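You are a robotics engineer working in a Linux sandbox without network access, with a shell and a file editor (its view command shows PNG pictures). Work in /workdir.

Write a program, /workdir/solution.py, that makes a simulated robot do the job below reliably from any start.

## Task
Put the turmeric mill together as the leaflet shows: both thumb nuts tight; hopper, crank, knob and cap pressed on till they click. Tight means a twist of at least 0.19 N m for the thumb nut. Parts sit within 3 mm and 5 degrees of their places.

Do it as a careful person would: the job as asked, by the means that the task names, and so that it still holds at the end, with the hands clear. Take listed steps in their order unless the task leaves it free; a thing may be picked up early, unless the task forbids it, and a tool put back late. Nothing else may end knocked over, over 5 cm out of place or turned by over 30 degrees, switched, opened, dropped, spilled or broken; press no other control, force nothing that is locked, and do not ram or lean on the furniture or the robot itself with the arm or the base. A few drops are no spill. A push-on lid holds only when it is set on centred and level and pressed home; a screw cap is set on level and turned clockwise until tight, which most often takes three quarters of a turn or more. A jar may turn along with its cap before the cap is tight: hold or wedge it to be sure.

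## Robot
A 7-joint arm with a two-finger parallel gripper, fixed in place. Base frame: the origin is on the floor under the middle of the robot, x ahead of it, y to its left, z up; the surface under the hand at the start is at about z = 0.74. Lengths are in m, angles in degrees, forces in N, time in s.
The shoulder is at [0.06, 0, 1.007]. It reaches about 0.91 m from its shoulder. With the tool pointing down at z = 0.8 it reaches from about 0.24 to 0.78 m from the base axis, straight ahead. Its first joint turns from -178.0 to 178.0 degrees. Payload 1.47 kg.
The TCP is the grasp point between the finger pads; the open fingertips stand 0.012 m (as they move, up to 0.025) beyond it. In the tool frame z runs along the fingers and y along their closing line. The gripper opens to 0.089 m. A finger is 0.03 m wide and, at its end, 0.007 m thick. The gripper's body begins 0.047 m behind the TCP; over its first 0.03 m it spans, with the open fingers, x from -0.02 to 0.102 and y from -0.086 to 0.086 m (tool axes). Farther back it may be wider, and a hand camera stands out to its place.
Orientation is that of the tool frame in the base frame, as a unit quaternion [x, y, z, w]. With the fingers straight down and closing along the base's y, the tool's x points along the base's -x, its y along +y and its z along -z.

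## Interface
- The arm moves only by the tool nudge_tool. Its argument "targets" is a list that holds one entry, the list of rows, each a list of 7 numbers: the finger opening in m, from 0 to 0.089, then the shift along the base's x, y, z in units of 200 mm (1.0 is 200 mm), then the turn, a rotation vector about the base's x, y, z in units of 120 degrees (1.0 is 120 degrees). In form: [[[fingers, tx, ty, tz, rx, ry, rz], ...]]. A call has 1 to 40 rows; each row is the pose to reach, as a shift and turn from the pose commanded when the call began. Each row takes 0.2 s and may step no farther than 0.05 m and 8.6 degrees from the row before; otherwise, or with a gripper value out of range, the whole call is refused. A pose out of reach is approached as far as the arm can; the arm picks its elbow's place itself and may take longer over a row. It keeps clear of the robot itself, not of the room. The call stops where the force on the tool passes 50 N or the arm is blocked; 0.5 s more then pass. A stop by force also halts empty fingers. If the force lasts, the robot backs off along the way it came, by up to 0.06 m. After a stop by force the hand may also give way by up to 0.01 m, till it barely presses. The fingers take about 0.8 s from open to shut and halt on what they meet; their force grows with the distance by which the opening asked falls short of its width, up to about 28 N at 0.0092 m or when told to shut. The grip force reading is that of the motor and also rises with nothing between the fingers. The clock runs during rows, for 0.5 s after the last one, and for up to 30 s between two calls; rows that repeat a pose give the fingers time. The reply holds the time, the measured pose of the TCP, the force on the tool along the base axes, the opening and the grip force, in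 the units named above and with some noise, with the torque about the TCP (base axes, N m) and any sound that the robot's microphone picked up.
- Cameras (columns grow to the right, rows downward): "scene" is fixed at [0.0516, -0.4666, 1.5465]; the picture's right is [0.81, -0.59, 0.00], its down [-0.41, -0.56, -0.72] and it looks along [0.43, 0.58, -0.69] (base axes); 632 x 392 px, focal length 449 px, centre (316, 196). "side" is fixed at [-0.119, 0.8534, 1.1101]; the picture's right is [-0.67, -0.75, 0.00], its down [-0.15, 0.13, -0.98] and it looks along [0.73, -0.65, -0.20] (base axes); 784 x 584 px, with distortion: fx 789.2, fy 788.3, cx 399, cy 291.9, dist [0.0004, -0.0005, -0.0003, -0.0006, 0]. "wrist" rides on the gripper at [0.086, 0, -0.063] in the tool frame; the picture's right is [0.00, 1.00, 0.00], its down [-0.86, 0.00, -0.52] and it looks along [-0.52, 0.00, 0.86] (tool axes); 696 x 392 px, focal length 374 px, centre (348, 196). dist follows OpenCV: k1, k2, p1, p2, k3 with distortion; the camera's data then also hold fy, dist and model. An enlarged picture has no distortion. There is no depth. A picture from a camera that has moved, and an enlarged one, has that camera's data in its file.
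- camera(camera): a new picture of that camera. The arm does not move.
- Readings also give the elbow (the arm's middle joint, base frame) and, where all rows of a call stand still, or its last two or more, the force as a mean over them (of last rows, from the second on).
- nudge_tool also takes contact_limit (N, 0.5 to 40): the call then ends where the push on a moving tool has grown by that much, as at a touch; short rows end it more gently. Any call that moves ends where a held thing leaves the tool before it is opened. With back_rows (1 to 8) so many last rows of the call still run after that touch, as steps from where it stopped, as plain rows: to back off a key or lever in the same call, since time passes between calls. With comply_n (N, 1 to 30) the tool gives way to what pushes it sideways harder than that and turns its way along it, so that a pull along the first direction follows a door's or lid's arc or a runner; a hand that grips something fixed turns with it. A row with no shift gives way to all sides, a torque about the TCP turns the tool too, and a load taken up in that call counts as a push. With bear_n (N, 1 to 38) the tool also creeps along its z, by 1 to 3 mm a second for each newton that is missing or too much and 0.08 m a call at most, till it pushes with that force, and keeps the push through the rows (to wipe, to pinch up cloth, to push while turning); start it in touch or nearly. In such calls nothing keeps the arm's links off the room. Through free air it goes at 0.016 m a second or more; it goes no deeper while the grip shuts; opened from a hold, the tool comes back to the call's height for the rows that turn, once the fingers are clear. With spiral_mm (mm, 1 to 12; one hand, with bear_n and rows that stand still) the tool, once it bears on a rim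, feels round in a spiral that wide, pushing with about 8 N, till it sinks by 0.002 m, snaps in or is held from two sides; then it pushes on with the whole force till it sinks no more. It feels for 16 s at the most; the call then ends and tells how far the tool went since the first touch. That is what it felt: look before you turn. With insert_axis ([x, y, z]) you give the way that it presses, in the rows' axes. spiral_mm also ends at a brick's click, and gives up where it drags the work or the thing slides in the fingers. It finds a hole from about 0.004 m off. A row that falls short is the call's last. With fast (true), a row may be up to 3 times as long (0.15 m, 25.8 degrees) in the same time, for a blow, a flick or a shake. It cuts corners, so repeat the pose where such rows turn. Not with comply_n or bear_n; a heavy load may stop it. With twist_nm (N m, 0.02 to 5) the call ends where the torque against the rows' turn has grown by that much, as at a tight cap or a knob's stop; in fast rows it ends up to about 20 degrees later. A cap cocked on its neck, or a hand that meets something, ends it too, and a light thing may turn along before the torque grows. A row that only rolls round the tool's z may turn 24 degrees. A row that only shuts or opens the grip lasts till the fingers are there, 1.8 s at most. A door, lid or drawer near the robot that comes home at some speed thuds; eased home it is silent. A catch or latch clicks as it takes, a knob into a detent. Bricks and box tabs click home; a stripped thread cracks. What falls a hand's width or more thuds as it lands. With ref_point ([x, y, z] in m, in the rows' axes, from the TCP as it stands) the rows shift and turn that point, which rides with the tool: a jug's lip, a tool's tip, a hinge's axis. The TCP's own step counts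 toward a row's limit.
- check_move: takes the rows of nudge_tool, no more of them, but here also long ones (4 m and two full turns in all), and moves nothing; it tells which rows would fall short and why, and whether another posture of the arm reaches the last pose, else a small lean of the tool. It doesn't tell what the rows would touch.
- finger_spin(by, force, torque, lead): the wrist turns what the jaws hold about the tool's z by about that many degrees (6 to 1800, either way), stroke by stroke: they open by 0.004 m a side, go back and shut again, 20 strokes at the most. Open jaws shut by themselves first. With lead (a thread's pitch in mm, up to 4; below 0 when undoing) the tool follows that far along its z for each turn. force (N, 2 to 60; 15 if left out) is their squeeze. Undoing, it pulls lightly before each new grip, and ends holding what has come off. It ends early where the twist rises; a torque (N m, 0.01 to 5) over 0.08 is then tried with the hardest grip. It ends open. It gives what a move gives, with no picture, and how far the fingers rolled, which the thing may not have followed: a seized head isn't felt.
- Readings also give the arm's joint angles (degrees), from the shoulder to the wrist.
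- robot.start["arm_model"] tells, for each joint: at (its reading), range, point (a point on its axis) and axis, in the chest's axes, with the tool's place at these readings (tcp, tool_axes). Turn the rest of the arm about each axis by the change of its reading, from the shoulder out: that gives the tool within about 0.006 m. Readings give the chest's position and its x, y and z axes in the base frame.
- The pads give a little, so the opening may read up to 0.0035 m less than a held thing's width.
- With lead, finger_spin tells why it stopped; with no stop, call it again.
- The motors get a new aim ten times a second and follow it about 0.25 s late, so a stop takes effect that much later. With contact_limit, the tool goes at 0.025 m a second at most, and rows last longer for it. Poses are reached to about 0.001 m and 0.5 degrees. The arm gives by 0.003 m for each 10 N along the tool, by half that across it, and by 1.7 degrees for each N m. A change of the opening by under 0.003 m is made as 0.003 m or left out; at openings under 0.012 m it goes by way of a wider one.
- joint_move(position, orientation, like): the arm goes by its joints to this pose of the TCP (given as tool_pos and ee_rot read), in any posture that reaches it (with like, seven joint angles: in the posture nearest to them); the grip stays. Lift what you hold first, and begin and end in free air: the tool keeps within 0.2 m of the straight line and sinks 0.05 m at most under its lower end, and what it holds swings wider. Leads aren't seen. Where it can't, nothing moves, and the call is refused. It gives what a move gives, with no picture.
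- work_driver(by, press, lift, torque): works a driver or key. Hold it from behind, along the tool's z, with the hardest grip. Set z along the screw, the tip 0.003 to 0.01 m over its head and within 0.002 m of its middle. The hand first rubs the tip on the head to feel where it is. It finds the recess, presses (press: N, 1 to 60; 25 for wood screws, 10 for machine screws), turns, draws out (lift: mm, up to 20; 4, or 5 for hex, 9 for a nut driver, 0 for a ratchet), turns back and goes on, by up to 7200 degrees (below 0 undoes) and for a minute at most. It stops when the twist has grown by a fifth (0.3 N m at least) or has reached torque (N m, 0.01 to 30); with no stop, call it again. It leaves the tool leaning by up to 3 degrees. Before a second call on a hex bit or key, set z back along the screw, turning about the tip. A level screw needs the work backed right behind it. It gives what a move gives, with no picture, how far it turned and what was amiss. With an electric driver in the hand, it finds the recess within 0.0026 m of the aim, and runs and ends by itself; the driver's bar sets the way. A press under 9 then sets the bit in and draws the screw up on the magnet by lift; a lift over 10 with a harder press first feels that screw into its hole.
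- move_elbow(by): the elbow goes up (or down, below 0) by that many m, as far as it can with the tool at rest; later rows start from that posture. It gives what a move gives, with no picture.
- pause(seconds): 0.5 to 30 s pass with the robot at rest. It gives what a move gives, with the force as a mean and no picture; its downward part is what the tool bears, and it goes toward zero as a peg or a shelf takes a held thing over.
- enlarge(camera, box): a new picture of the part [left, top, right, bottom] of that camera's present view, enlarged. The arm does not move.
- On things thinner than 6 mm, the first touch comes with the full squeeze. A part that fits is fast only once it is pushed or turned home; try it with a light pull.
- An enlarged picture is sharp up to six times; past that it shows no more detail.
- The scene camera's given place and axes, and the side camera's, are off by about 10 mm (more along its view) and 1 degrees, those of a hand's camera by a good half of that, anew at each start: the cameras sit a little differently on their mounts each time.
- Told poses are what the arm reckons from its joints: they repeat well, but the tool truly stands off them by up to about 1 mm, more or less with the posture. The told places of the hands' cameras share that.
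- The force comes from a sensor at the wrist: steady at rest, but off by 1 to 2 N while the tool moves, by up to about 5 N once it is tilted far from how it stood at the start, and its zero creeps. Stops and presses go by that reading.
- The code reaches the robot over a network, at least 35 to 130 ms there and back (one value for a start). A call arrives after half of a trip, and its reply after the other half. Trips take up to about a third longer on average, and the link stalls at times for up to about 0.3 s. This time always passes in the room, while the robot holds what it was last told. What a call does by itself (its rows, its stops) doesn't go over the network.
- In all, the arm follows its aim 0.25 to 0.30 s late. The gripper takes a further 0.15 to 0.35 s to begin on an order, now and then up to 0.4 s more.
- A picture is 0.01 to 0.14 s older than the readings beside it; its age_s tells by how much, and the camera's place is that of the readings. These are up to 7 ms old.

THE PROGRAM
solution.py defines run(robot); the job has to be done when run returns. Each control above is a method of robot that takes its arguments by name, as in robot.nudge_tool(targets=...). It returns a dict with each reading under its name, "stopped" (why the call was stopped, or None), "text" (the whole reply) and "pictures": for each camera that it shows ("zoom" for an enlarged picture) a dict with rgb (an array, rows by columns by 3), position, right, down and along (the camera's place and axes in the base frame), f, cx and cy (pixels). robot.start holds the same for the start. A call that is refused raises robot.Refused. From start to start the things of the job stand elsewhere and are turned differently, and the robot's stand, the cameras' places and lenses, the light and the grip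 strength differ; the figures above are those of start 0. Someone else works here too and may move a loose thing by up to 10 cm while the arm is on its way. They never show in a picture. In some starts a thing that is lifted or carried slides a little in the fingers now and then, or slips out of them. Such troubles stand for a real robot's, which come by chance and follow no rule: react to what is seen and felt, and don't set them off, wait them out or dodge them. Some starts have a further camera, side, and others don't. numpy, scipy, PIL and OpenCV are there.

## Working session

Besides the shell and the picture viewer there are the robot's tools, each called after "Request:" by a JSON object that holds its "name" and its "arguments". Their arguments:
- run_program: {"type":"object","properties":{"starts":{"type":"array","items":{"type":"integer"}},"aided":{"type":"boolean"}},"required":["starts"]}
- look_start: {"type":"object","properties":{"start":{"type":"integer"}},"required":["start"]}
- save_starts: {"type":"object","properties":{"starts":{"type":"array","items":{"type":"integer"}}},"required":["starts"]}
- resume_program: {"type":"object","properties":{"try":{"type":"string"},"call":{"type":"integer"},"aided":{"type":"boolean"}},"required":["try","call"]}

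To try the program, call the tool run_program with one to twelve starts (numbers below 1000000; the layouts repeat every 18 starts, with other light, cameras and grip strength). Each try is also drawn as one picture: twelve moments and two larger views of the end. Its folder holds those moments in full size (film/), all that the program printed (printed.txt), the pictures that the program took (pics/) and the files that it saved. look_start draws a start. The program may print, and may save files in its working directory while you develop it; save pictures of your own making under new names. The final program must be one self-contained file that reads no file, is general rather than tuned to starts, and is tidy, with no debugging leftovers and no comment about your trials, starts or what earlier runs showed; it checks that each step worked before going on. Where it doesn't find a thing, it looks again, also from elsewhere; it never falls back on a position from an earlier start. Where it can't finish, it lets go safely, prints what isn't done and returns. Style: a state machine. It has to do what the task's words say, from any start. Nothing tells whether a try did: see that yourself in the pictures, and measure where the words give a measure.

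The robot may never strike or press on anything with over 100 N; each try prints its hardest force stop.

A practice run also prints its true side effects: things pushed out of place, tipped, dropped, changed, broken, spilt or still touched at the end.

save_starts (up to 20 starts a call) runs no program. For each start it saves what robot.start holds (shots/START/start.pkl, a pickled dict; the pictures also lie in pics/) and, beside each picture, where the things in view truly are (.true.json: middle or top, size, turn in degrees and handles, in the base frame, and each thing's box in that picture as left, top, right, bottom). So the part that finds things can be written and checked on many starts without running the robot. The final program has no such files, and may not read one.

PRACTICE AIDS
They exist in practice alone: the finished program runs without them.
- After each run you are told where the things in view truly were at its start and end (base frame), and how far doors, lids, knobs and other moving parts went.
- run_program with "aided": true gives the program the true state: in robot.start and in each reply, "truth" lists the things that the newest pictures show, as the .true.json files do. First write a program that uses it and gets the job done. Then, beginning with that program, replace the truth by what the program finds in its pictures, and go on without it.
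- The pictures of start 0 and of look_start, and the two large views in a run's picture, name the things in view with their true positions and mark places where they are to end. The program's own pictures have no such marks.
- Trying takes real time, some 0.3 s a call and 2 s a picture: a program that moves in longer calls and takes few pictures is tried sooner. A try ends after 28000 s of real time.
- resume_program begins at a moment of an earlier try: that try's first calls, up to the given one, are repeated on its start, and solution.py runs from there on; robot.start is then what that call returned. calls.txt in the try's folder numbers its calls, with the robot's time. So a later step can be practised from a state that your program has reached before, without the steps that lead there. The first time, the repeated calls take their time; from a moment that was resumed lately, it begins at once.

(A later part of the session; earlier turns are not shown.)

```bash
cd /workdir && cat dev/p4_arm.py dev/p5_plan.py
```

```text
# ---------------------------------------------------------------- the arm

FINGERS_DOWN = np.diag([-1.0, 1.0, -1.0])


def tool_attitude(yaw, lean=0.0):
    """Fingers down with the camera toward yaw + 180; a positive lean lifts the camera's side."""
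    return turn([0, 0, yaw]) @ turn([0, lean, 0]) @ FINGERS_DOWN


def tip_length(opening):
    """How far the fingertips stand beyond the TCP."""
    return math.sqrt(0.055 ** 2 - (opening / 2 - 0.009) ** 2) - 0.030


def tilt_and_yaw(R):
    """Splits a tool attitude into a turn about the vertical and a tilt that follows it."""
    hinge = np.cross(-UP, R[:, 2])
    tilt = unit(hinge) * angle_between(-UP, R[:, 2])
    return tilt, heading((turn(-tilt) @ R @ FINGERS_DOWN)[:, 0])


class Kinematics:
    """Tells which poses the arm reaches, and where its links then are."""

    def __init__(self, start):
        model = start["arm_model"]
        chest = np.array(start["chest position"])
        self.at = np.radians(model["at"])
        self.low, self.high = np.radians(model["range"]).T
        self.points = np.array(model["point"]) + chest
        self.axes = unit(np.array(model["axis"]))
        self.tool = Pose(model["tcp"] + chest, Rotation.from_matrix(np.array(model["tool_axes"]).T).as_matrix())
        self.shoulder = self.points[1]

    def forward(self, q):
        """The tool's pose, and a point and the axis of each joint."""
        turns = Rotation.from_rotvec(self.axes * (q - self.at)[:, None]).as_matrix()
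        R, t = np.eye(3), np.zeros(3)
        points, axes = np.empty((7, 3)), np.empty((7, 3))
        for k in range(7):
            points[k], axes[k] = R @ self.points[k] + t, R @ self.axes[k]
            R = R @ turns[k]
            t = points[k] - R @ self.points[k]
        return Pose(t, R) @ self.tool, points, axes

    def solve(self, goal):
        """Joint angles in degrees with the elbow up, or None where the pose is out of reach."""
        wrist = goal.p - 0.247 * goal.axis - self.shoulder
        if not 0.2 < np.linalg.norm(wrist) < 0.73:
            return None
        azimuth = heading(wrist)
        q = np.radians([azimuth, 10, 0, 90, 0, 75, wrap(azimuth - 180 - tilt_and_yaw(goal.R)[1])])
        moving = [0, 1, 3, 4, 5, 6]
        for _ in range(25):
            pose, points, axes = self.forward(q)
            miss = np.r_[goal.p - pose.p, 0.2 * np.radians(turn_vector(goal.R @ pose.R.T))]
            if np.linalg.norm(miss) < 0.3 * MM:
                q[6] = wrap(q[6], 2 * np.pi)
                inside = ((q > self.low + 0.03) & (q < self.high - 0.03)).all()
                return np.degrees(q) if inside and q[3] < math.radians(170) else None
            J = np.vstack([np.cross(axes, pose.p - points).T, 0.2 * axes.T])[:, moving]
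            step = np.linalg.solve(J.T @ J + 1e-5 * np.eye(6), J.T @ miss)
            q[moving] += step * min(1.0, 0.5 / np.abs(step).max())
        return None

    def links(self, joints):
        """Points along the forearm and the wrist."""
        pose, points, axes = self.forward(np.radians(joints))
        bend = points[4] + axes[4] * np.dot(points[3] - points[4], axes[4])
        chain = [points[3], bend, points[4], points[6] - 0.097 * pose.axis, points[6]]
        return np.vstack([line_points(a, b, 0.025)[0] for a, b in zip(chain, chain[1:])])


class Arm:
    """Moves and pictures. Rows count from the pose last commanded, which is kept as aim."""

    def __init__(self, robot):
        self.robot = robot
        self.reading = robot.start
        self.opening = WIDE_OPEN
        self.kinematics = Kinematics(robot.start)
        self.mount = Pose()
        self.offsets = []
        self.sounds = ""
        self.lens = self.view(robot.start["pictures"]["wrist"])
        self.aim = self.pose

    @property
    def read_pose(self):
        return Pose(self.reading["tool_pos"], Rotation.from_quat(self.reading["ee_rot"]).as_matrix())

    @property
    def pose(self):
        """The tool's pose, without the steady offset between its reading and the camera's."""
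        offset = np.median(self.offsets, 0)
        return self.read_pose.shifted(offset[:3]).turned(offset[3:])

    @property
    def joints(self):
        return np.array(self.reading["joint angles"])

    @property
    def width(self):
        return self.reading["grip_width"]

    @property
    def force(self):
        return np.array(self.reading["wrist_force"])

    @property
    def hand_camera(self):
        """The camera's pose in the tool's frame."""
        return TOLD_CAMERA @ self.mount

    def call(self, control, aim=None, **arguments):
        """Runs a control that should end at aim. Returns why it stopped, if it did."""
        self.reading = getattr(self.robot, control)(**arguments)
        self.sounds += self.reading.get("heard") or ""
        stopped = self.reading["stopped"]
        give = (4 + 0.9 * np.linalg.norm(self.force)) * MM
        self.aim = self.pose if aim is None or stopped or self.pose.gap(aim)[0] > give else aim
        return stopped

    def send(self, poses, **options):
        """Runs through the poses, one a row."""
        for first in range(0, len(poses), 40):
            batch, origin = poses[first:first + 40], self.aim
            rows = [[self.opening, *(pose.p - origin.p) / 0.2, *turn_vector(pose.R @ origin.R.T) / 120] for pose in batch]
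            aim = None if "bear_n" in options else batch[-1]
            if self.call("nudge_tool", aim, targets=[np.array(rows).tolist()], **options) or self.aim is not aim:
                break
        return self.reading["stopped"]

    def line(self, goal, step=0.03, rest=1, **options):
        """Goes straight to a pose."""
        return self.send(straight(self.aim, goal, step) + [goal] * rest, **options)

    def shift(self, by, **options):
        return self.line(self.aim.shifted(by), **options)

    def stand(self, rows=2, **options):
        return self.send([self.aim] * rows, **options)

    def set_opening(self, opening):
        self.opening = float(np.clip(opening, 0.0, WIDE_OPEN))
        self.stand(2)

    def swing(self, goal, joints):
        """Goes to a pose by the joints, in free air."""
        offset = np.median(self.offsets, 0)
        told = goal.shifted(-offset[:3]).turned(-offset[3:])
        return self.call("joint_move", goal, position=told.p.tolist(), like=joints.tolist(),
                         orientation=Rotation.from_matrix(told.R).as_quat().tolist())

    def view(self, picture):
        view, read = View(picture, self.mount, self.width), self.read_pose
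        self.offsets.append(np.r_[view.tool.p - read.p, turn_vector(view.tool.R @ read.R.T)])
        return view

    def look(self, point=None, span=None):
        """A picture from the hand; with a point, enlarged so that it is span high there."""
        if point is not None:
            Q = (self.pose @ self.hand_camera).inner(point)
            half = max(self.lens.f * span / Q[2] / 2, self.lens.extent[1] / 12) * self.lens.extent / self.lens.extent[1]
            if half[1] < 0.45 * self.lens.extent[1]:
                middle = np.clip(self.lens.centre + self.lens.f * Q[:2] / Q[2], half, self.lens.extent - half)
                frame = [int(round(edge)) for edge in (*(middle - half), *(middle + half))]
                return self.view(self.robot.enlarge(camera="wrist", box=frame)["pictures"]["zoom"])
        return self.view(self.robot.camera(camera="wrist")["pictures"]["wrist"])

    def facing(self, point, distance, R, row=0.0):
        """The tool pose from which the camera sees a point; row is its angle below the picture's middle."""
        sight = distance * np.array([0, math.sin(math.radians(row)), math.cos(math.radians(row))])
        return Pose(point - R @ self.hand_camera.outer(sight), R)


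def straight(start, goal, step):
    distance, angle = start.gap(goal)
    count = max(1, math.ceil(distance / step), math.ceil(angle / 8))
    return [start.towards(goal, k / count) for k in range(1, count + 1)]


# ---------------------------------------------------------------- planning moves and grips

ALL_LEANS = range(-40, 60, 5)


def hand_boxes(opening):
    """The hand as boxes in the tool's frame, for its half with positive y: low corner, high corner."""
    tip, gap = tip_length(opening) / MM, opening / 2 / MM
    return MM * np.array([[-15, gap, tip - 8, 15, gap + 7, tip],
                          [-15, gap, tip - 38, 15, gap + 13, tip - 8],
                          [-15, 14, -50, 15, gap + 42, tip - 38],
                          [-20, -50, -77, 20, 50, tip - 72],
                          [-38, -55, -150, 38, 55, -72],
                          [-56, -30, -130, 0, 30, -78],
                          [20, -16, -120, 102, 16, -47]])


def finger_shape(opening):
    x0, y0, _, x1, y1, _ = hand_boxes(opening)[1] / MM
    tip = tip_length(opening) / MM
    return Shape(box(x0, x1, y0 - 0.5, y1, -50, tip), box(x0, x1, -y1, 0.5 - y0, -50, tip))


def lowest(boxes, tool):
    """The height of each box's lowest corner."""
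    middle, half = (boxes[:, :3] + boxes[:, 3:]) / 2, (boxes[:, 3:] - boxes[:, :3]) / 2
    up = tool.R[2]
    return tool.p[2] + middle @ [up[0], -abs(up[1]), up[2]] - half @ np.abs(up)


def box_gap(boxes, Q):
    """The least distance between boxes and points, up to 0.05 m; negative for a point inside."""
    outside = np.maximum(boxes[:, None, :3] - Q, Q - boxes[:, None, 3:])
    return (np.linalg.norm(np.maximum(outside, 0), axis=2) + np.minimum(outside.max(2), 0)).min(initial=0.05)


def room(boxes, tool, points):
    """The least distance between the hand and the points."""
    Q = tool.inner(points)
    Q = Q[(np.abs(Q) < [0.16, 0.14, 0.2]).all(1)]
    Q[:, 1] = np.abs(Q[:, 1])
    return box_gap(boxes, Q)


def clearance(tool, boxes, points, load):
    """How near the hand and its load (a shape and its pose in the hand, or None) come to the points or the table."""
    gap = min(room(boxes, tool, points), lowest(boxes, tool).min() - TABLE_Z)
    if load:
        shape, pose = load[0], tool @ load[1]
        gap = min(gap, box_gap(np.r_[shape.low, shape.high][None], pose.inner(points)),
                  pose.outer(shape.hull)[:, 2].min() - TABLE_Z)
    return gap


class Setback(Exception):
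    """A step that did not go as planned."""


def grip_pose(point, width, dip, R):
    """The tool's pose with the point between the pads and the fingertips' lowest corner dip below it."""
    slope = R[2, 0]
    aside = np.clip(15 * slope, -10, 10) * MM
    depth = (dip - (15 * MM - abs(aside)) * abs(slope)) / -R[2, 2]
    return Pose(point + R @ [aside, 0, depth - tip_length(width)], R)


def closings(part, holds):
    """The holds on a part as it rests, each with the hand's yaws at which the jaws close level on it."""
    if abs(part.pose.axis[2]) > 0.9:
        return [(hold, part.pose.yaw + np.arange(hold.spin, hold.spin + 360, hold.step)) for hold in holds]
    along = heading(part.pose.axis)
    ends = Hold(tuple(part.shape.middle / MM), np.ptp(part.points @ level(along)) / MM, 6)
    sideways = [(ends, (along - 90, along + 90))] if ends.width < 70 else []
    return [(holds[0], (along, along + 180)), *sideways]


@dataclass
class Grip:
    """One way to take a part. tool and point are in the part's frame."""
    tool: Pose
    point: np.ndarray
    width: float
    opening: float
    lean: float
    askew: float
    cost: float

    def on(self, part):
        """The tool's pose at a part that rests."""
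        return (part.pose @ self.tool).turned(self.askew * UP, part.pose.outer(self.point))

    def leans_for(self, tilt):
        """The hand's leans at which the part's axis has this tilt (None: the one it had when it was taken)."""
        axis = tool_attitude(0, self.lean) @ self.tool.R[2]
        if tilt is None:
            return [self.lean]
        now = math.degrees(math.atan2(axis[0], axis[2]))
        leans = {round(self.lean + wrap(side * tilt - now), 1) for side in (-1, 1)}
        return [lean for lean in leans if -50 < lean < 60 and abs(axis[1]) < 0.3]


class Planner:
    """Finds postures, grips and ways that keep the arm clear of given points."""

    LINK_RADIUS = 0.055

    def __init__(self, arm):
        self.arm, self.kinematics = arm, arm.kinematics

    def link_room(self, joints, points):
        links = self.kinematics.links(joints)
        gap = cdist(links, points[::3]).min(initial=1.0)
        return min(gap, links[:, 2].min() - TABLE_Z) - self.LINK_RADIUS

    def posture(self, tool, boxes, points, margin):
        """Joint angles for a pose in which all stays clear, or None."""
        if lowest(boxes[2:], tool).min() < TABLE_Z + 6 * MM or room(boxes, tool, points) < margin:
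            return None
        joints = self.kinematics.solve(tool)
        return joints if joints is not None and self.link_room(joints, points) > 0.01 else None

    def ascent(self, tool, height):
        """Poses from this one up to a height, drawn in toward the shoulder as far as reach asks; or None."""
        inward = unit((self.kinematics.shoulder - tool.p) * [1, 1, 0])
        poses, drawn = [tool], 0.0
        for rise in np.linspace(0, height - tool.p[2], 1 + max(0, math.ceil((height - tool.p[2]) / 0.03)))[1:]:
            while self.kinematics.solve(tool.shifted(rise * UP + drawn * inward)) is None:
                drawn += 0.01
                if drawn > rise / 2:
                    return None
            poses.append(tool.shifted(rise * UP + drawn * inward))
        return poses

    def strain(self, tool, opening, points, rise):
        """How awkward it is to come down to a pose from rise above it; None where the arm cannot."""
        boxes = hand_boxes(opening)
        joints = self.posture(tool, boxes, points, 2 * MM)
        if joints is None or self.kinematics.solve(tool.shifted(rise * UP)) is None:
            return None
        gap = min(room(boxes, tool.shifted(height * UP), points) for height in np.arange(0, rise, 0.015))
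        if gap < 2 * MM:
            return None
        return abs(joints[6]) / 150 + (max(joints[3] - 140, 0) + max(20 - joints[5], 0)) / 20 + 12 * MM / min(gap, 0.03)

    def grips(self, part, holds, leans, points):
        """The ways in which the hand can take a part, the easiest first."""
        found = []
        for hold, yaws in closings(part, holds):
            point, width, askew = np.array(hold.point) * MM, hold.width * MM, math.radians(abs(hold.askew))
            if askew and cdist([part.middle], points).min() < part.shape.size / 2 + 5 * MM:
                continue
            span = width / math.cos(askew) + 0.03 * math.tan(askew)
            dip = min(hold.dip * MM, part.pose.outer(point)[2] - part.points[:, 2].min() - 1.5 * MM)
            for yaw, lean in itertools.product(yaws, leans):
                tool = grip_pose(part.pose.outer(point), width, dip, tool_attitude(yaw, lean))
                if room(hand_boxes(width)[3:], tool, part.points) < 3 * MM:
                    continue
                for spare, cost in ((16 * MM, 0), (8 * MM, 1)):
                    grip = Grip(part.pose.inverse() @ tool, point, width, min(span + spare, WIDE_OPEN), lean, hold.askew,
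                                cost + abs(lean) / 10 + 3 * (hold is not holds[0]))
                    strain = self.strain(grip.on(part), grip.opening, points, hover_height(part, tool))
                    if strain is not None:
                        grip.cost += strain
                        found.append(grip)
                        if strain < 2.5:
                            break
        return sorted(found, key=lambda grip: grip.cost)

    def swing_room(self, start, end, boxes, points, load):
        count = 2 + int(np.abs((end - start) * [1, 1, 1, 1, 0.5, 0.5, 0.25]).max() / 1.5)
        least = 1.0
        for joints in np.linspace(start, end, count):
            tool = self.kinematics.forward(np.radians(joints))[0]
            least = min(least, clearance(tool, boxes, points, load), self.link_room(joints, points))
        return least

    def travel(self, goal, boxes, points, load=None):
        """Takes the tool to a pose: up as far as needed, across by the joints, and down."""
        arm = self.arm
        ways = []
        for height in min(arm.aim.p[2], goal.p[2]) + np.arange(0, 0.34, 0.03):
            up, down = self.ascent(arm.aim, height), self.ascent(goal, height)
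            if up and down:
                start, end = self.kinematics.solve(up[-1]) if up[1:] else arm.joints, self.kinematics.solve(down[-1])
                if end is not None:
                    gaps = [clearance(pose, boxes, points, load) for leg in (up, down) for pose in leg
                            if np.linalg.norm((pose.p - leg[0].p)[:2]) > 0]
                    gap = min([self.swing_room(start, end, boxes, points, load), *gaps])
                    ways.append((gap, len(ways), up, down, end))
                    if ways[-1][0] > 0.03:
                        break
        if not ways or max(ways)[0] < 0.008:
            raise Setback("no clear way for the arm")
        _, _, up, down, end = max(ways)
        stopped = (up[1:] and arm.send(up[1:])) or arm.swing(down[-1], end) or arm.send([*down[::-1], goal])
        if stopped:
            raise Setback(f"the arm was stopped on its way ({stopped})")

    @staticmethod
    def routes(start, goal, points):
        """Corners of ways between two places: up, across by way of a bend, up or down, and across again.

        Those come first that stay low and over bare table, where a fall does the least harm.
        """
        routes = []
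        for z in start[2] + np.array([0, 0.03, 0.07, 0.12]):
            around = [goal + reach * level(angle) for reach in (0.11, 0.15) for angle in range(0, 360, 30)]
            for stage in around if goal[2] > z + 0.03 else [goal]:
                for aside in (0, 0.06, -0.06, 0.14, -0.14, 0.24, -0.24):
                    bend = (start + stage) / 2 + aside * level(heading(stage - start) + 90)
                    routes.append([start, *([x, y, z] for x, y, _ in (start, bend, stage)), stage, goal])
        routes = np.array(routes)
        legs = np.diff(routes, axis=1)
        marks = routes[:, :-1, None] + legs[:, :, None] * np.linspace(0.05, 0.95, 8)[:, None]
        crowded = ramp(cKDTree(points[::3, :2]).query(marks[..., :2])[0], 0.06, 0.02)
        harm = ((marks[..., 2] - TABLE_Z) * (1 + 3 * crowded)).mean(2) * np.linalg.norm(legs, axis=2)
        return routes[np.argsort(harm.sum(1))]

    def rows_along(self, corners, start, goal):
        """Poses along a route. The hand turns on the way across, in the sense that its last joint allows."""
        yaws = [tilt_and_yaw(pose.R)[1] for pose in (start, goal)]
        middles = [heading(pose.p - self.kinematics.shoulder) - 180 for pose in (start, goal)]
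        first, last = (middle + wrap(yaw - middle) for yaw, middle in zip(yaws, middles))
        tilt = turn_vector(turn([0, 0, first - last]) @ goal.R @ start.R.T)
        lengths = np.linalg.norm(np.diff(corners, axis=0), axis=1)
        shares = [0, 0, (lengths[1] + MM) / (lengths[1] + lengths[2] + 2 * MM), 1, 1, 1]
        rows = []
        for k, length in enumerate(lengths):
            angle = (shares[k + 1] - shares[k]) * (abs(last - first) + np.linalg.norm(tilt))
            count = math.ceil(max(length / 0.025, angle / 8))
            for gone in [*np.linspace(0, 1, count + 1)[1:], 1] if count else []:
                share = shares[k] + gone * (shares[k + 1] - shares[k])
                rows.append(Pose(corners[k] + gone * (corners[k + 1] - corners[k]),
                                 turn([0, 0, share * (last - first)]) @ turn(share * tilt) @ start.R))
        return rows

    def passable(self, rows, boxes, points, load):
        """Whether the arm can follow the rows with everything clear. It may start and end in a narrow place."""
        ends = [(pose.p, clearance(pose, boxes, points, load) - MM) for pose in (self.arm.aim, rows[-1])]
        for pose in rows:
            margin = min(0.012, *(gap + max(np.linalg.norm(pose.p - p) - 0.07, 0) / 4 for p, gap in ends))
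            if clearance(pose, boxes, points, load) < margin:
                return False
        before = self.arm.joints
        for pose in rows:
            joints = self.kinematics.solve(pose)
            if joints is None or abs(joints[6] - before[6]) > 90 or self.link_room(joints, points) < 0.01:
                return False
            before = joints
        return True

    def convey(self, goal, boxes, points, load):
        """Takes the tool and its load to a pose by the safest route that is open, else high over everything."""
        arm = self.arm
        for corners in self.routes(arm.aim.p, goal.p, points)[:400]:
            rows = self.rows_along(corners, arm.aim, goal)
            if self.passable(rows, boxes, points, load):
                stopped = arm.send(rows)
                if stopped:
                    raise Setback(f"the arm was stopped on its way ({stopped})")
                break
        if np.any(np.array(arm.aim.gap(goal)) > (MM, 1)):
            self.travel(goal, boxes, points, load)


def hover_height(part, tool):
    """How far above its grip the hand stops to look at a part."""
    return part.points[:, 2].max() + 0.03 - lowest(hand_boxes(0.04), tool).min()
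```

```bash
cd /workdir && cat dev/p6_bench.py dev/p7_hand.py
```

```text
# ---------------------------------------------------------------- what is where

# Points of the table that the hand looks at, each with the hand's yaw and lean.
OVERVIEWS = [(0.5, 0.38, -160, 20), (0.76, 0.36, -160, 40), (0.78, 0.03, -180, 40),
             (0.76, -0.28, -200, 40), (0.5, -0.26, -200, 20), (0.5, 0.06, -180, 20)]
OTHER_OVERVIEWS = [(0.42, -0.38, -110, 15), (0.7, -0.42, -110, 25), (0.72, -0.05, -110, 20), (0.44, -0.05, -90, 15),
                   (0.44, 0.18, -270, 15), (0.74, 0.18, -250, 20), (0.66, 0.48, -240, 25), (0.4, 0.48, -240, 15)]


def on_bench(point):
    return 0.2 < point[0] < 1.0 and abs(point[1]) < 0.68


def overlap(a, b):
    """Whether two things would fill the same part of the table."""
    if np.linalg.norm((a.middle - b.middle)[:2]) > a.shape.size + b.shape.size:
        return False
    plans = [cv2.convexHull(np.float32(thing.points[:, :2] / MM)) for thing in (a, b)]
    return cv2.intersectConvexConvex(*plans)[0] > 0.25 * min(cv2.contourArea(plan) for plan in plans)


class Bench:
    """Keeps track of the mill and of the things around it."""

    LEAST_SCORE = 0.25

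    def __init__(self, arm, planner):
        self.arm, self.planner = arm, planner
        self.things = []
        self.mill = None
        self.surveyed = False
        self.table_z = TABLE_Z
        self.table_shade = None
        self.clutter = np.empty((0, 3))
        self.wanted = {job.kind for job in JOBS}
        self.fallen = set()

    def points(self, *but):
        """Points on everything that the arm has to keep clear of."""
        return np.vstack([self.clutter] + [thing.points for thing in self.things if thing not in but])

    def screens(self, view, *but):
        """What may hide a thing in a view."""
        near = [thing for thing in self.things
                if thing not in but and view.shows(view.project(thing.points[::10])).any()]
        return [(finger_shape(view.opening), view.tool)] + [(thing.shape, thing.pose) for thing in near]

    def loose(self, kind):
        """The loose things of a kind, the surest first."""
        return sorted((thing for thing in self.things if thing.kind is kind and thing.loose), key=lambda t: -t.score)

    def fitted(self, kind):
        return next(thing for thing in self.things if thing.kind is kind and not thing.loose)

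    def finder(self, view):
        screens = [(thing.shape, thing.pose) for thing in self.things if not thing.loose]
        return Finder(view, self.table_shade, self.table_z, screens)

    def stand_off(self, point, distance, attitudes, row=-6.0):
        """Takes the empty hand to the first of the attitudes from which it sees a point. Tells if there was one."""
        boxes, points = hand_boxes(self.arm.opening), self.points()
        for yaw, lean in attitudes:
            tool = self.arm.facing(point, distance, tool_attitude(yaw, lean), row)
            if self.planner.posture(tool, boxes, points, 0.02) is not None:
                self.planner.travel(tool, boxes, points)
                return True
        return False

    def overview(self, stations):
        """Pictures of the table from high up."""
        self.arm.set_opening(WIDE_OPEN)
        return [self.arm.look() for x, y, yaw, lean in stations
                if self.stand_off(np.array([x, y, self.table_z]), 0.43, [(yaw, lean), (yaw, lean + 10)], row=0)]

    def survey(self):
        """Finds the mill, the leaflet and the parts, and measures how the hand camera sits."""
        views, found = [], []
        for stations in (OVERVIEWS, OTHER_OVERVIEWS):
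            views += self.overview(stations)
            self.table_shade = np.median(np.vstack([shades(view)[60:260:4, 150:550:4].reshape(-1, 3) for view in views]), 0)
            found = [claim for view in views for claim in
                     self.finder(view).search(MILL.shape, MILL.colour, Pose(), range(-146, -33, 8), on_bench)]
            if any(score > self.LEAST_SCORE for score, _ in found):
                break
        else:
            raise Setback("the mill is not to be seen")
        self.mill = Thing(MILL, max(found, key=lambda claim: claim[0])[1], loose=False)
        self.things = [self.mill]
        self.find_leaflet(views)
        self.calibrate()
        self.find_leaflet(views)
        self.take_stock(views)
        self.find_clutter(views)
        self.surveyed = True

    def find_leaflet(self, views):
        """The leaflet is known by its picture of the mill from above."""
        self.things = [thing for thing in self.things if thing.kind is not LEAFLET]
        found = [(0.0, None)]
        for finder in map(self.finder, views):
            for score, pose in finder.search(LEAFLET_PLAN, LEAFLET.colour, LEAFLET_STANCE, range(-138, -41, 8), on_bench):
                if score > 0.1:
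                    found.append(fit([finder.view], LEAFLET.shape, pose, (20, 20, 0, 0, 0, 10), (12, 8, 5, 3, 2),
                                     finder.screens)[::-1])
        support, pose = max(found, key=lambda claim: claim[0])
        if support > 0.4:
            self.things.append(Thing(LEAFLET, pose, support, loose=False))

    def calibrate(self):
        """Looks at the mill from all round, and finds the camera's mount with which these views agree."""
        arm, mill, views, sightings = self.arm, self.mill, [], []
        for yaw, lean in ((-90, 0), (-130, 35), (-180, 5), (-230, 35), (-270, 0), (-180, 45)):
            if self.stand_off(mill.pose.outer([0, 0, 0.06]), 0.3, [(yaw, lean), (yaw, lean + 10)]):
                views.append(arm.look())
                finder = Finder(views[-1], self.table_shade, self.table_z)
                found = finder.search(MILL.shape, MILL.colour, Pose(), mill.pose.yaw + np.arange(-3, 4, 3),
                                      lambda point: np.linalg.norm((point - mill.middle)[:2]) < 0.07)
                pose = max(found, key=lambda claim: claim[0], default=(0, mill.pose))[1]
                pose, support = fit(views[-1:], MILL.shape, pose, (10, 10, 10, 1, 1, 2), (6, 5, 4, 3, 2, 1.5, 1, 0.7),
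                                    finder.screens)
                if support > 0.45:
                    sightings.append((views[-1].told, views[-1].camera.inverse() @ pose))
        if len(sightings) < 3:
            raise Setback("the mill is not plain enough in the pictures")

        def placed(x):
            return Pose(x[:3] * MM, turn(x[3:6])), upright(mill.pose.p + x[6:9] * MM, mill.pose.yaw + x[9])

        def misses(x):
            mount, pose = placed(x)
            marks = MILL.shape.hull[::400]
            gaps = [(told @ mount @ seen).outer(marks) - pose.outer(marks) for told, seen in sightings]
            return np.r_[np.ravel(gaps) / MM, x[:3] / 10, x[3:6], x[8] / 2]

        mount, pose = placed(least_squares(misses, np.zeros(10), loss="soft_l1").x)
        arm.mount.p, arm.mount.R = mount.p, mount.R
        mill.pose, mill.score = fit(views, MILL.shape, pose, (2, 2, 1, 0, 0, 1), (2, 1.2, 0.7, 0.5), mount=arm.mount)
        self.table_z = mill.pose.p[2]
        if mill.score < 0.4:
            raise Setback("the views of the mill do not agree")

    def claims(self, finder):
        """Yields every thing that a view might show."""
        for kind in self.wanted | {HOLDER}:
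            tilts = kind.tilts if kind in self.fallen else () if kind is SPINDLE else kind.tilts[:1]
            for tilt in tilts:
                yaws = range(0, (kind.period if tilt % 180 == 0 else 360) or 1, 10)
                for score, pose in finder.search(kind.shape, kind.colour, kind.stance(tilt), yaws, on_bench):
                    yield Thing(kind, pose, score)

    def take_stock(self, views):
        """Brings the loose things up to date. Where two claims meet, the surer one holds."""
        finders = [self.finder(view) for view in views]
        known = [thing for thing in self.things if thing.loose and not self.in_holder(thing)]
        for thing in known:
            verdicts = [finder.judge(thing.shape, thing.kind.colour, thing.pose, thing.turns) for finder in finders
                        if Outline(finder.view, thing.shape, thing.pose, self.screens(finder.view, thing)).share > 0.75]
            if verdicts:
                thing.score, thing.pose = max(verdicts, key=lambda verdict: verdict[0])
        claims = known + [claim for finder in finders for claim in self.claims(finder)]
        spindles = [thing for thing in self.things if self.in_holder(thing)]
        self.things = [thing for thing in self.things if not thing.loose]
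        for claim in sorted(claims, key=lambda thing: -thing.score - 0.1 * (thing in known)):
            others = [thing for thing in self.things if thing.kind is not LEAFLET and (thing.loose or thing is self.mill)]
            if claim.score > self.LEAST_SCORE and not any(overlap(claim, other) for other in others):
                self.things.append(claim)
        if SPINDLE in self.wanted:
            for holder in self.loose(HOLDER):
                self.look_into(holder, views, spindles)

    def look_into(self, holder, views, known):
        """Notes the spindle if it stands in the holder."""
        pose = upright(holder.pose.p + 4 * MM * UP)
        spindle = next((thing for thing in known if thing.pose.gap(pose)[0] < 4 * MM), Thing(SPINDLE, pose, 0.3))
        scores = [fit([view], SPINDLE.shape, pose, (2, 2, 0, 1, 1, 0), screens=self.screens(view))[1] for view in views
                  if Outline(view, SPINDLE.shape, pose, self.screens(view)).share > 0.5]
        spindle.score = max(scores, default=spindle.score)
        if spindle.score > 0.2:
            self.things.append(spindle)

    @staticmethod
    def in_holder(thing):
        return thing.kind is SPINDLE and thing.loose and thing.tilt < 20

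    def find_clutter(self, views):
        """Marks the room that is taken up by things which are no part of the job."""
        steps = np.arange(0.25, 1.0, 0.012), np.arange(-0.75, 0.75, 0.012), self.table_z + np.arange(0.01, 0.13, 0.02)
        grid = np.stack(np.meshgrid(*steps, indexing="ij"), -1)
        seen, filled = np.zeros(grid.shape[:3], bool), np.ones(grid.shape[:3], bool)
        for finder in map(self.finder, views):
            odd = np.uint8((finder.strength > 0.25) | (np.abs(finder.contrast) > 0.3))
            odd = widened(cv2.morphologyEx(odd, cv2.MORPH_OPEN, np.ones((3, 3))), 6)
            pixels = finder.view.project(grid)
            shown = finder.view.shows(pixels) & (finder.view.sample(finder.free, pixels) > 0.5)
            seen |= shown
            filled &= ~shown | (finder.view.sample(odd, pixels) > 0)
        filled[:, :, 0] &= seen[:, :, 0]
        points = grid[np.logical_and.accumulate(filled, 2)]
        self.clutter = points[cdist(points[:, :2], self.points()[::8, :2]).min(1) > 0.06]

    def searches(self, point):
        """Yields ever more views: those at hand, of the table about a point from three sides, and of all of it."""
        if point is not None:
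            yield []
            self.arm.set_opening(WIDE_OPEN)
            point = np.array([point[0], point[1], self.table_z])
            outward = heading(point - self.arm.kinematics.shoulder) - 180
            for side in (0, 80, -80):
                if self.stand_off(point, 0.36, [(outward + side, lean) for lean in (20, 35, 45)]):
                    yield [self.arm.look()]
        yield self.overview(OVERVIEWS)
        yield self.overview(OTHER_OVERVIEWS)

    def measure(self, part, side):
        """Looks at a part on the mill, from the near side, the far side or the front. Returns fits, the best first."""
        yaws = sorted((self.mill.pose.yaw + yaw for yaw in (0, 180)),
                      key=lambda yaw: abs(wrap(yaw - tilt_and_yaw(self.arm.aim.R)[1])))
        lean = 15 if part.kind in (SPACER, CONE_BURR) else 0
        attitudes = [(yaw, lean) for yaw in (yaws, yaws[::-1], [self.mill.pose.yaw - 90, *yaws])[side]]
        if not any(self.stand_off(part.middle, distance, attitudes) for distance in (0.2, 0.26, 0.33)):
            raise Setback(f"the {part.kind.name} cannot be looked at")
        view = self.arm.look(part.middle, 1.2 * part.shape.size + 0.03)
        screens = self.screens(view, part)
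        slack = (3, 3, 0.5, 0, 0, 2) if part.kind is SCOOP else (0.3, 0.3, 2, 0.5, 0.5, 3 * part.turns)
        fits = [fit([view], part.shape, part.pose.shifted(rise * MM * UP), slack, screens=screens, pivot=np.zeros(3))
                for rise in (0, 4, 8)]
        return sorted(fits, key=lambda result: 20 * result[0].gap(part.pose)[0] - result[1])

    def examine(self, thing):
        """Fits a thing at rest in an enlarged picture. Returns the share of its edges that is seen."""
        view = self.arm.look(thing.middle, 1.3 * thing.shape.size + 0.02)
        tip = 2 if self.in_holder(thing) else 0
        thing.pose, support = fit([view], thing.shape, thing.pose, (5, 5, 0.3, tip, tip, 5 * thing.turns),
                                  screens=self.screens(view, thing))
        return support

    def free_spots(self, part, points):
        """Places within easy reach where a part can be put down, the nearest first."""
        lane = self.mill.pose.outer([[0, y, 0] for y in np.arange(-0.16, 0, 0.01)])[:, :2]
        spots = np.array([self.arm.kinematics.shoulder * [1, 1, 0] + self.table_z * UP + reach * level(angle)
                          for reach in np.arange(0.38, 0.62, 0.03) for angle in range(-45, 46, 3)])
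        gaps = cdist(spots[:, :2], np.vstack([points[::2, :2], lane])).min(1) - part.shape.size / 2
        order = np.argsort(np.linalg.norm(spots - part.middle, axis=1) - 6 * np.minimum(gaps, 0.07))
        chosen = []
        for spot in spots[order][gaps[order] > 0.025]:
            if all(np.linalg.norm(spot - other) > 0.06 for other in chosen):
                chosen.append(spot)
        return chosen[:4]


# ---------------------------------------------------------------- the part in the hand

class Hand:
    """Takes one part at a time, and knows how it sits between the fingers."""

    def __init__(self, arm, planner, bench):
        self.arm, self.planner, self.bench = arm, planner, bench
        self.part = self.grip = self.grasp = None

    @property
    def pose(self):
        return self.arm.pose @ self.grasp

    @property
    def holds(self):
        return self.part is not None and self.arm.width > self.arm.opening + 2.5 * MM

    def check(self):
        if not self.holds:
            raise Setback(f"the {self.part.kind.name} slipped out of the fingers")

    def grasp_at(self, part, grip):
        """Comes down on a part from above it and grips it."""
        arm, tool = self.arm, grip.on(part)
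        opening = arm.opening
        arm.line(tool.shifted(UP * (arm.aim.p[2] - tool.p[2] - 0.018)), rest=0)
        arm.line(tool, step=0.01, contact_limit=5)
        if arm.pose.gap(tool)[0] > 2.5 * MM:
            raise Setback(f"the fingers met something beside the {part.kind.name}")
        arm.set_opening(grip.width - 12 * MM)
        if abs(arm.width - grip.width) > 3.5 * MM:
            arm.set_opening(opening)
            raise Setback(f"what the fingers met is not as wide as the {part.kind.name}")
        self.part, self.grip, self.grasp = part, grip, grip.tool.inverse()
        self.bench.things.remove(part)
        part.loose = True

    def take(self, part, grip):
        """Grips a part and lifts it over the things that lie about."""
        self.grasp_at(part, grip)
        tops = [thing.points[:, 2].max() for thing in self.bench.things if thing.loose and thing.kind is not SPINDLE]
        rise = max([self.bench.table_z + 0.025, *tops]) + 0.012 - part.points[:, 2].min()
        tool = self.arm.aim
        rows = self.planner.ascent(tool, tool.p[2] + max(rise, 0.03)) or [tool.shifted(0.03 * UP)]
        self.arm.send([tool.shifted(0.01 * UP), *rows[1:], rows[-1]])
        self.check()

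    def regard(self):
        """Measures how the part sits in the fingers, where it may have slid. Returns the share of its edges seen."""
        shape, point = self.part.shape, self.grip.point
        view = self.arm.look(self.pose.outer(shape.middle), 1.3 * shape.size + 0.02)
        screens = self.bench.screens(view)
        axes = view.tool.R @ tool_attitude(0, self.grip.lean).T
        swivel = 3 if self.part.kind is CRANK else 0.1

        def fitted(pose, pitch):
            return fit([view], shape, pose, (2, 0.5, 2, 0.1, pitch, swivel), screens=screens, pivot=point, axes=axes)

        before = view.tool @ self.grasp
        pose, support = fitted(before, 0.3)
        if support < 0.75:
            slid = [fitted(before.turned(pitch * axes[:, 1], before.outer(point)).shifted(-sag * MM * UP), 4)
                    for sag in (-4, 0, 4, 8) for pitch in (-7, 0, 7)]
            pose, support = max([(pose, max(support + 0.06, 0.5)), *slid], key=lambda result: result[1])
        self.grasp = view.tool.inverse() @ pose
        return support

    def carry(self, pose):
        """Brings the part to a pose through free air."""
        self.planner.convey(pose @ self.grasp.inverse(), hand_boxes(self.arm.width), self.bench.points(),
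                            (self.part.shape, self.grasp))
        self.check()

    def move(self, pose, **options):
        """Moves the part straight to a pose. Returns why it stopped, if it did."""
        stopped = self.arm.line(pose @ self.grasp.inverse(), **options)
        self.check()
        return stopped

    def let_go(self, rise):
        """Opens a little and rises. The part is noted where it was left."""
        part, part.pose = self.part, self.pose
        self.arm.set_opening(self.grip.width + 8 * MM)
        self.bench.things.append(part)
        self.part = None
        self.arm.shift(rise * UP, step=0.02)
```

```bash
cd /workdir && cat dev/p8_job.py
```

```text
# ---------------------------------------------------------------- the job

@dataclass
class Move:
    """A part, how to take it and where to bring it: to its seat, or to a spot on the table."""
    part: Thing
    grip: Grip
    goal: Pose
    to_seat: bool


class Assembly:
    """The state machine. Each state is a method that returns the next one; a setback leads to recover."""

    MOST_SETBACKS = 8
    MOST_APPROACHES = 16
    TIGHT = 0.3
    HARDEST_PRESS = 42

    def __init__(self, robot):
        self.robot = robot
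        self.arm = Arm(robot)
        self.planner = Planner(self.arm)
        self.bench = Bench(self.arm, self.planner)
        self.hand = Hand(self.arm, self.planner, self.bench)
        self.todo = list(JOBS)
        self.move = None
        self.missed = None
        self.trouble = None
        self.tight = False
        self.setbacks = self.approaches = 0

    def run(self):
        state = self.survey
        while state:
            try:
                state = state()
            except (Setback, self.robot.Refused) as trouble:
                self.trouble = str(trouble)
                self.setbacks += 1
                state = self.recover if self.setbacks <= self.MOST_SETBACKS else self.give_up

    @property
    def job(self):
        return self.todo[0]

    @property
    def clicked(self):
        return "snap" in self.arm.sounds or "click" in self.arm.sounds

    def at_height(self, pose, z):
        """The pose moved straight up or down, till its foot is z mm over the table."""
        return pose.shifted(UP * (self.bench.table_z + z * MM - pose.p[2]))

    def height(self, pose):
        return (pose.p[2] - self.bench.table_z) / MM

    def needed(self, kind):
        return sum(job.kind is kind for job in self.todo)

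    # ------------------------------------------------------------ finding a part

    def survey(self):
        self.bench.survey()
        return self.choose

    def choose(self):
        """Settles what to pick up next."""
        if not self.todo:
            return self.inspect
        self.move = None
        parts = self.bench.loose(self.job.kind)
        if not parts:
            return self.search
        blockers = self.in_lane() if self.job.kind is SCOOP else []
        if blockers:
            self.move = self.move_aside(blockers[0])
        else:
            self.move = self.first_move(parts[0], [parts[0]]) or self.make_room(parts[0])
        if self.move is None:
            raise Setback(f"there is no way to take the {self.job.kind.name}")
        return self.pick

    def search(self):
        """Looks for a missing part: where it was last, then all over the table, from two sets of places."""
        bench = self.bench
        kind, point = self.missed or (self.job.kind, None)
        self.missed = None
        for views in bench.searches(point):
            bench.take_stock(views)
            if sum(thing.score > 0.38 for thing in bench.loose(kind)) >= self.needed(kind):
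                return self.choose
            bench.fallen.add(kind)
        if not bench.loose(self.job.kind):
            self.setbacks += 3
            raise Setback(f"the {self.job.kind.name} is nowhere to be seen")
        return self.choose

    # ------------------------------------------------------------ planning a move

    def in_lane(self):
        """The parts that lie where the scoop is slid in."""
        lane = Shape(box(-34, 34, -165, 0, 7, 80))
        return [thing for thing in self.bench.things if thing.loose and thing.kind.holds and thing.kind is not SCOOP
                and lane.contains(self.bench.mill.pose.inner(thing.points), 0).any()]

    def move_to_seat(self, part, but):
        """A move that takes a part straight to its seat, or None. The things in but are no obstacles."""
        job, mill, points = self.job, self.bench.mill, self.bench.points(*but)
        for grip in self.planner.grips(part, job.kind.holds[:1], job.leans if part.tilt < 20 else ALL_LEANS, points):
            moves = []
            for yaw, lean in itertools.product(job.yaws, grip.leans_for(0)):
                spin = Pose(R=tool_attitude(yaw, lean) @ grip.tool.R.T).yaw
                if job.kind.period and abs(wrap(spin, job.kind.period)) > 3:
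                    continue
                seat = mill.pose @ upright(np.array(job.seat) * MM, spin - wrap(spin, job.kind.period or 1))
                tool = self.at_height(seat, job.release) @ grip.tool
                joints = self.planner.posture(tool, hand_boxes(grip.width + 8 * MM), points, -1 * MM)
                above = self.arm.kinematics.solve(self.at_height(seat, job.entry + 30) @ grip.tool)
                if joints is not None and above is not None:
                    moves.append((abs(joints[6]) + 100 * len(moves) * (yaw == 270), len(moves), Move(part, grip, seat, True)))
            if moves:
                return min(moves)[2]
        return None

    def set_downs(self, part, tilt, but, grips=None):
        """Yields moves that put a part on a free spot of the table with this tilt (None: as it is)."""
        points = self.bench.points(*but)
        spots = self.bench.free_spots(part, points)
        leans = ALL_LEANS if part.tilt > 20 else range(0, 51, 10)
        for grip in grips or self.planner.grips(part, part.kind.holds, leans, points):
            taken = tilt_and_yaw(grip.on(part).R)[1]
            yaws = sorted(range(-300, -59, 30), key=lambda yaw: abs(wrap(yaw - taken)))
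            for lean, spot, yaw in itertools.product(grip.leans_for(tilt), spots, yaws):
                goal = resting(part.shape, tool_attitude(yaw, lean) @ grip.tool.R.T, spot)
                strain = self.planner.strain(goal @ grip.tool, grip.opening, points, 0.06)
                if strain is not None and strain < 2.5:
                    yield Move(part, grip, goal, False)

    def move_aside(self, part):
        return next(self.set_downs(part, None, [part]), None)

    def move_nearer(self, part, stops, but):
        """The first move of a way to the seat with so many stops on the table, or None."""
        if stops == 0:
            return self.move_to_seat(part, but)
        lower = [tilt for tilt in {0, *part.kind.tilts} if quarter_turns(part.kind, tilt) == part.quarter_turns - 1]
        found = []
        for tilt in lower + [None] * (part.quarter_turns < stops):
            for move in itertools.islice(self.set_downs(part, tilt, but), 12):
                then = self.move_nearer(part.at(move.goal), stops - 1, but)
                if then:
                    found.append((then.grip.cost - abs(then.grip.lean) / 10, len(found), move))
                    if found[-1][0] < 1.2 or len(found) > 5 or stops > 1:
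                        break
            if found:
                return min(found)[2]
        return None

    def first_move(self, part, but):
        """The first move of the way to the seat with the fewest stops, or None."""
        moves = (self.move_nearer(part, part.quarter_turns + more, but) for more in range(3))
        return next(filter(None, moves), None)

    def make_room(self, part):
        """A move that takes away a neighbour which is in the way, or None."""
        near = [thing for thing in self.bench.things if thing.loose and thing.kind.holds and thing is not part]
        near.sort(key=lambda thing: cdist(thing.points[::5], part.points[::5]).min())
        for count, thing in enumerate(near[:3], 1):
            if self.first_move(part, [part, *near[:count]]):
                return self.move_aside(thing)
        return None

    # ------------------------------------------------------------ moving a part

    def pick(self):
        """Goes over the part, looks again, and takes it if all is as planned."""
        arm, bench, part, grip = self.arm, self.bench, self.move.part, self.move.grip
        self.approaches += 1
        if self.approaches > self.MOST_APPROACHES:
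            self.trouble = f"the {self.job.kind.name} could not be brought to its place"
            return self.give_up
        planned = grip.on(part)
        rise = hover_height(part, planned)
        arm.set_opening(grip.opening)
        self.planner.travel(planned.shifted(rise * UP), hand_boxes(arm.opening), bench.points())
        bench.take_stock([arm.look()])
        if part in bench.things and bench.examine(part) < 0.4:
            bench.things.remove(part)
        if part not in bench.things:
            self.missed = part.kind, part.middle
            return self.search
        if self.planner.strain(grip.on(part), grip.opening, bench.points(part), rise) is None:
            return self.choose
        self.hand.take(part, grip)
        arm.sounds = ""
        if not self.move.to_seat:
            return self.set_down
        return self.slide_in if part.kind is SCOOP else self.lower_in

    def set_down(self):
        """Puts the part in the hand on the table."""
        hand, goal = self.hand, self.move.goal
        hand.carry(goal.shifted(0.015 * UP))
        hand.regard()
        hand.move(goal.shifted(-1.5 * MM * UP), step=0.005, contact_limit=2)
        part = hand.part
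        hand.let_go(0.02 + np.ptp(part.at(goal).points[:, 2]))
        part.pose = goal
        return self.choose

    def sight(self):
        """Measures the part in the hand and what it goes onto. Returns its pose for each height on its way in."""
        arm, bench, hand, job = self.arm, self.bench, self.hand, self.job
        hand.regard()
        view = arm.look()
        load = [(hand.part.shape, hand.pose)]
        mill, support = fit([view], MILL.shape, bench.mill.pose, (1, 1, 0.5, 0, 0, 0.2), (2, 1.2, 0.7),
                            bench.screens(view, bench.mill) + load)
        error = mill @ bench.mill.pose.inverse() if support > 0.4 else Pose()
        seat = error @ self.move.goal
        if job.mate:
            mate = bench.fitted(job.mate)
            top = np.array([PIN_X, 0, 24.2] if job.mate is CRANK else [0, 0, 129]) * MM
            view = arm.look(mate.pose.outer(top) - 0.01 * UP, 0.06)
            sway = 0 if job.mate is CRANK or self.needed(BUSH) == 0 else 2
            pose, support = fit([view], mate.shape, error @ mate.pose, (0.3, 0.3, 0.5, sway, sway, 3 * mate.turns),
                                (6, 4, 3, 2, 1.2, 0.7, 0.5) if sway or mate.turns else (1, 0.7, 0.5),
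                                bench.screens(view, mate) + load, pivot=5 * MM * UP)
            if support > 0.45:
                tip = pose.outer(top)
                R = turn(np.degrees(np.cross(UP, pose.axis))) @ seat.R
                return lambda z: Pose(tip + pose.axis * (mill.p[2] + z * MM - tip[2]), R)
        return lambda z: seat.shifted((z - job.seat[2]) * MM * UP)

    def lower_in(self):
        """Lowers the part onto or into its mate, feeling round where it catches."""
        hand, job = self.hand, self.job
        hand.carry(self.at_height(self.move.goal, job.entry + 14))
        for _ in range(3):
            way = self.sight()
            hand.move(way(job.entry + 3))
            for feel in (True, True, False):
                stopped = hand.move(way(job.release), step=0.005, contact_limit=6)
                if not stopped or self.height(hand.pose) < job.release + 2.5:
                    hand.regard()
                    if self.height(hand.pose) < job.release + 2.5:
                        return self.tighten if job.kind is THUMB_NUT else self.release
                    break
                if feel:
                    self.arm.stand(3, bear_n=9, spiral_mm=2.5, insert_axis=[0, 0, -1])
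                    hand.check()
                    aside = (hand.pose.p - way(self.height(hand.pose)).p) * [1, 1, 0]
                    way = lambda z, way=way, aside=aside: way(z).shifted(aside)
            hand.move(self.at_height(hand.pose, job.entry + 14), step=0.01)
        raise Setback(f"the {job.kind.name} does not go in")

    def slide_in(self):
        """Slides the scoop between its rails, up to the stop; it feels to both sides for the gap."""
        hand, job = self.hand, self.job
        ahead, right = self.bench.mill.pose.R[:, 1], self.bench.mill.pose.R[:, 0]
        hand.carry(self.move.goal.shifted(-0.076 * ahead + 0.012 * UP))
        seat = self.sight()(job.seat[2] + 2)
        for aside in (0, 1, -1, 2, -2, 3, -3, 4, -4):
            hand.move(seat.shifted(-0.075 * ahead + 0.8 * MM * aside * right), step=0.005)
            hand.move(seat.shifted(-0.06 * ahead + 0.8 * MM * aside * right), step=0.003, contact_limit=3)
            if np.dot(seat.p - hand.pose.p, ahead) < 0.065:
                hand.move(seat.shifted(2 * MM * ahead + 0.8 * MM * aside * right), step=0.005, contact_limit=6)
                break
        if np.dot(seat.p - hand.pose.p, ahead) > 2 * MM:
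            raise Setback("the scoop does not slide in")
        self.arm.shift(-0.5 * MM * ahead - 2.5 * MM * UP, step=0.002, contact_limit=3)
        return self.release

    def tighten(self):
        """Turns the nut down its thread till it is tight on the bridge."""
        for _ in range(6):
            stopped = self.arm.call("finger_spin", by=1800, force=15, torque=self.TIGHT, lead=1)
            self.arm.opening = self.arm.width
            if stopped:
                break
        self.tight = "twist" in (stopped or "")
        return self.release

    def release(self):
        hand, job, part = self.hand, self.job, self.hand.part
        tips = lowest(hand_boxes(self.arm.width), self.arm.pose).min()
        hand.let_go(max(self.bench.table_z + (job.entry + 12) * MM - tips, 0.03))
        part.pose, part.loose = self.move.goal, False
        return self.check

    # ------------------------------------------------------------ checking and pressing

    def check(self):
        """Looks whether the part sits in its place, from other sides too where that is not plain."""
        job, part = self.job, self.move.part
        unpressed = job.press is not None and not self.clicked
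        sightings = []
        for side in range(3):
            pose, support = self.bench.measure(part, side)[0]
            if support > 0.4:
                sightings.append((support, side, pose))
                if self.seated(pose, 5 if unpressed else 2.5):
                    if job.kind is THUMB_NUT and not self.tight:
                        break
                    return self.press if unpressed else self.tick_off
        if not sightings:
            self.bench.things.remove(part)
            self.bench.fallen.add(part.kind)
            self.missed, self.move = (part.kind, part.middle), None
            raise Setback(f"the {job.kind.name} is not on the mill")
        part.pose = max(sightings)[2]
        self.setbacks += 1
        self.trouble = f"the {job.kind.name} does not sit right"
        return self.take_again if self.setbacks <= self.MOST_SETBACKS else self.give_up

    def seated(self, pose, spare):
        """Whether a pose is the seat's, or at most spare mm above it."""
        offset = self.move.goal.inner(pose.p) / MM
        return math.hypot(*offset[:2]) < 2.3 and -3 < offset[2] < spare and pose.gap(self.move.goal)[1] < 3

    def take_again(self):
        """Takes hold of the part where it sits on the mill."""
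        arm, job, part, grip = self.arm, self.job, self.move.part, self.move.grip
        tool = grip.on(part)
        rise = hover_height(part, tool) if job.kind is SCOOP else (job.entry + 30 - self.height(part.pose)) * MM
        arm.set_opening(grip.width + 8 * MM)
        self.planner.travel(tool.shifted(rise * UP), hand_boxes(arm.opening), self.bench.points())
        self.hand.grasp_at(part, grip)
        if job.kind is THUMB_NUT:
            return self.tighten
        self.withdraw()
        return self.slide_in if part.kind is SCOOP else self.lower_in

    def withdraw(self):
        """Draws the part in the hand out of the mill, the way it went in."""
        hand, job, seat = self.hand, self.job, self.move.goal
        offset = self.bench.mill.pose.R.T @ (hand.pose.p - seat.p)
        if job.kind is SCOOP:
            if offset[1] > -0.07 and abs(offset[0]) < 0.01 and offset[2] < 0.02:
                hand.move(hand.pose.shifted(MM * UP - (0.076 + offset[1]) * seat.R[:, 1]), step=0.01)
        elif np.linalg.norm(offset[:2]) < 0.02 and self.height(hand.pose) < job.entry + 10:
            hand.move(self.at_height(hand.pose, job.entry + 14), step=0.005, contact_limit=15)

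    def press(self):
        """Presses the part home with the fingertips, ever harder till it clicks."""
        arm, part, press, mill = self.arm, self.move.part, self.job.press, self.bench.mill.pose
        top = part.pose.p + press.top * MM * UP - press.front * MM * mill.R[:, 1]
        if press.lean:
            # Leaning fingers push the near rim toward the axis as well, so that the part does not tip.
            R, way = tool_attitude(mill.yaw - 90, press.lean), -UP
        else:
            # A loaded arm gives outward as well as upward, which this slant makes up for.
            yaw = min((mill.yaw, mill.yaw + 180), key=lambda yaw: abs(wrap(yaw - tilt_and_yaw(arm.aim.R)[1])))
            R, way = tool_attitude(yaw), 0.37 * unit((arm.kinematics.shoulder - top) * [1, 1, 0]) - UP
        arm.set_opening(press.opening * MM)
        tool = Pose(top - tip_length(arm.opening) * R[:, 2], R)
        self.planner.travel(tool.shifted(0.025 * UP), hand_boxes(arm.opening), self.bench.points())
        arm.line(tool.shifted(-MM * UP), step=0.004, contact_limit=3)
        touch = arm.aim
        for depth in range(6, 43, 3):
            stopped = arm.line(touch.shifted(depth * MM * way), step=0.002)
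            if stopped or self.clicked or np.linalg.norm(arm.force) > self.HARDEST_PRESS:
                break
        arm.line(touch, step=0.006, rest=0)
        arm.line(tool.shifted(0.03 * UP))
        if not self.clicked:
            raise Setback(f"the {part.kind.name} did not click")
        return self.check

    def tick_off(self):
        kind = self.todo.pop(0).kind
        self.setbacks = self.approaches = 0
        self.tight = False
        if not self.needed(kind):
            self.bench.wanted.discard(kind)
        return self.choose

    def inspect(self):
        for thing in self.bench.things:
            if thing.kind in (CRANK, SCOOP) and not thing.loose:
                self.bench.measure(thing, 0)
        return None

    # ------------------------------------------------------------ when something goes wrong

    def recover(self):
        """Finds the state from which the job goes on."""
        arm, hand, bench, move = self.arm, self.hand, self.bench, self.move
        if not bench.surveyed:
            return self.survey
        if hand.holds:
            return self.put_back
        lost, hand.part = hand.part, None
        if lost:
            last = arm.pose @ hand.grasp
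            arm.set_opening(move.grip.width + 8 * MM)
            if move.to_seat and np.linalg.norm((last.p - move.goal.p)[:2]) < (0.06 if lost.kind is SCOOP else 0.01):
                lost.pose, lost.loose = move.goal, False
                bench.things.append(lost)
            else:
                bench.fallen.add(lost.kind)
                self.missed = lost.kind, last.p
        arm.shift(0.03 * UP)
        if move and not move.part.loose:
            return self.check
        return self.search if self.missed else self.choose

    def put_back(self):
        """Takes the part in the hand to a free spot of the table."""
        if self.move.to_seat:
            self.withdraw()
        move = next(self.set_downs(self.move.part, None, [], [self.move.grip]), None)
        if move is None:
            raise Setback(f"there is no room to put the {self.move.part.kind.name} down")
        self.move = move
        return self.set_down

    def give_up(self):
        """Puts down what the hand holds, draws it clear and tells what is left."""
        try:
            if self.hand.holds:
                self.put_back()
                self.set_down()
            self.arm.shift(0.05 * UP)
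        except (Setback, self.robot.Refused) as trouble:
            print(f"The hand could not be cleared: {trouble}.")
        print(f"Stopped: {self.trouble}. Not done: {', '.join(job.kind.name for job in self.todo)}.")
        return None


def run(robot):
    Assembly(robot).run()
```

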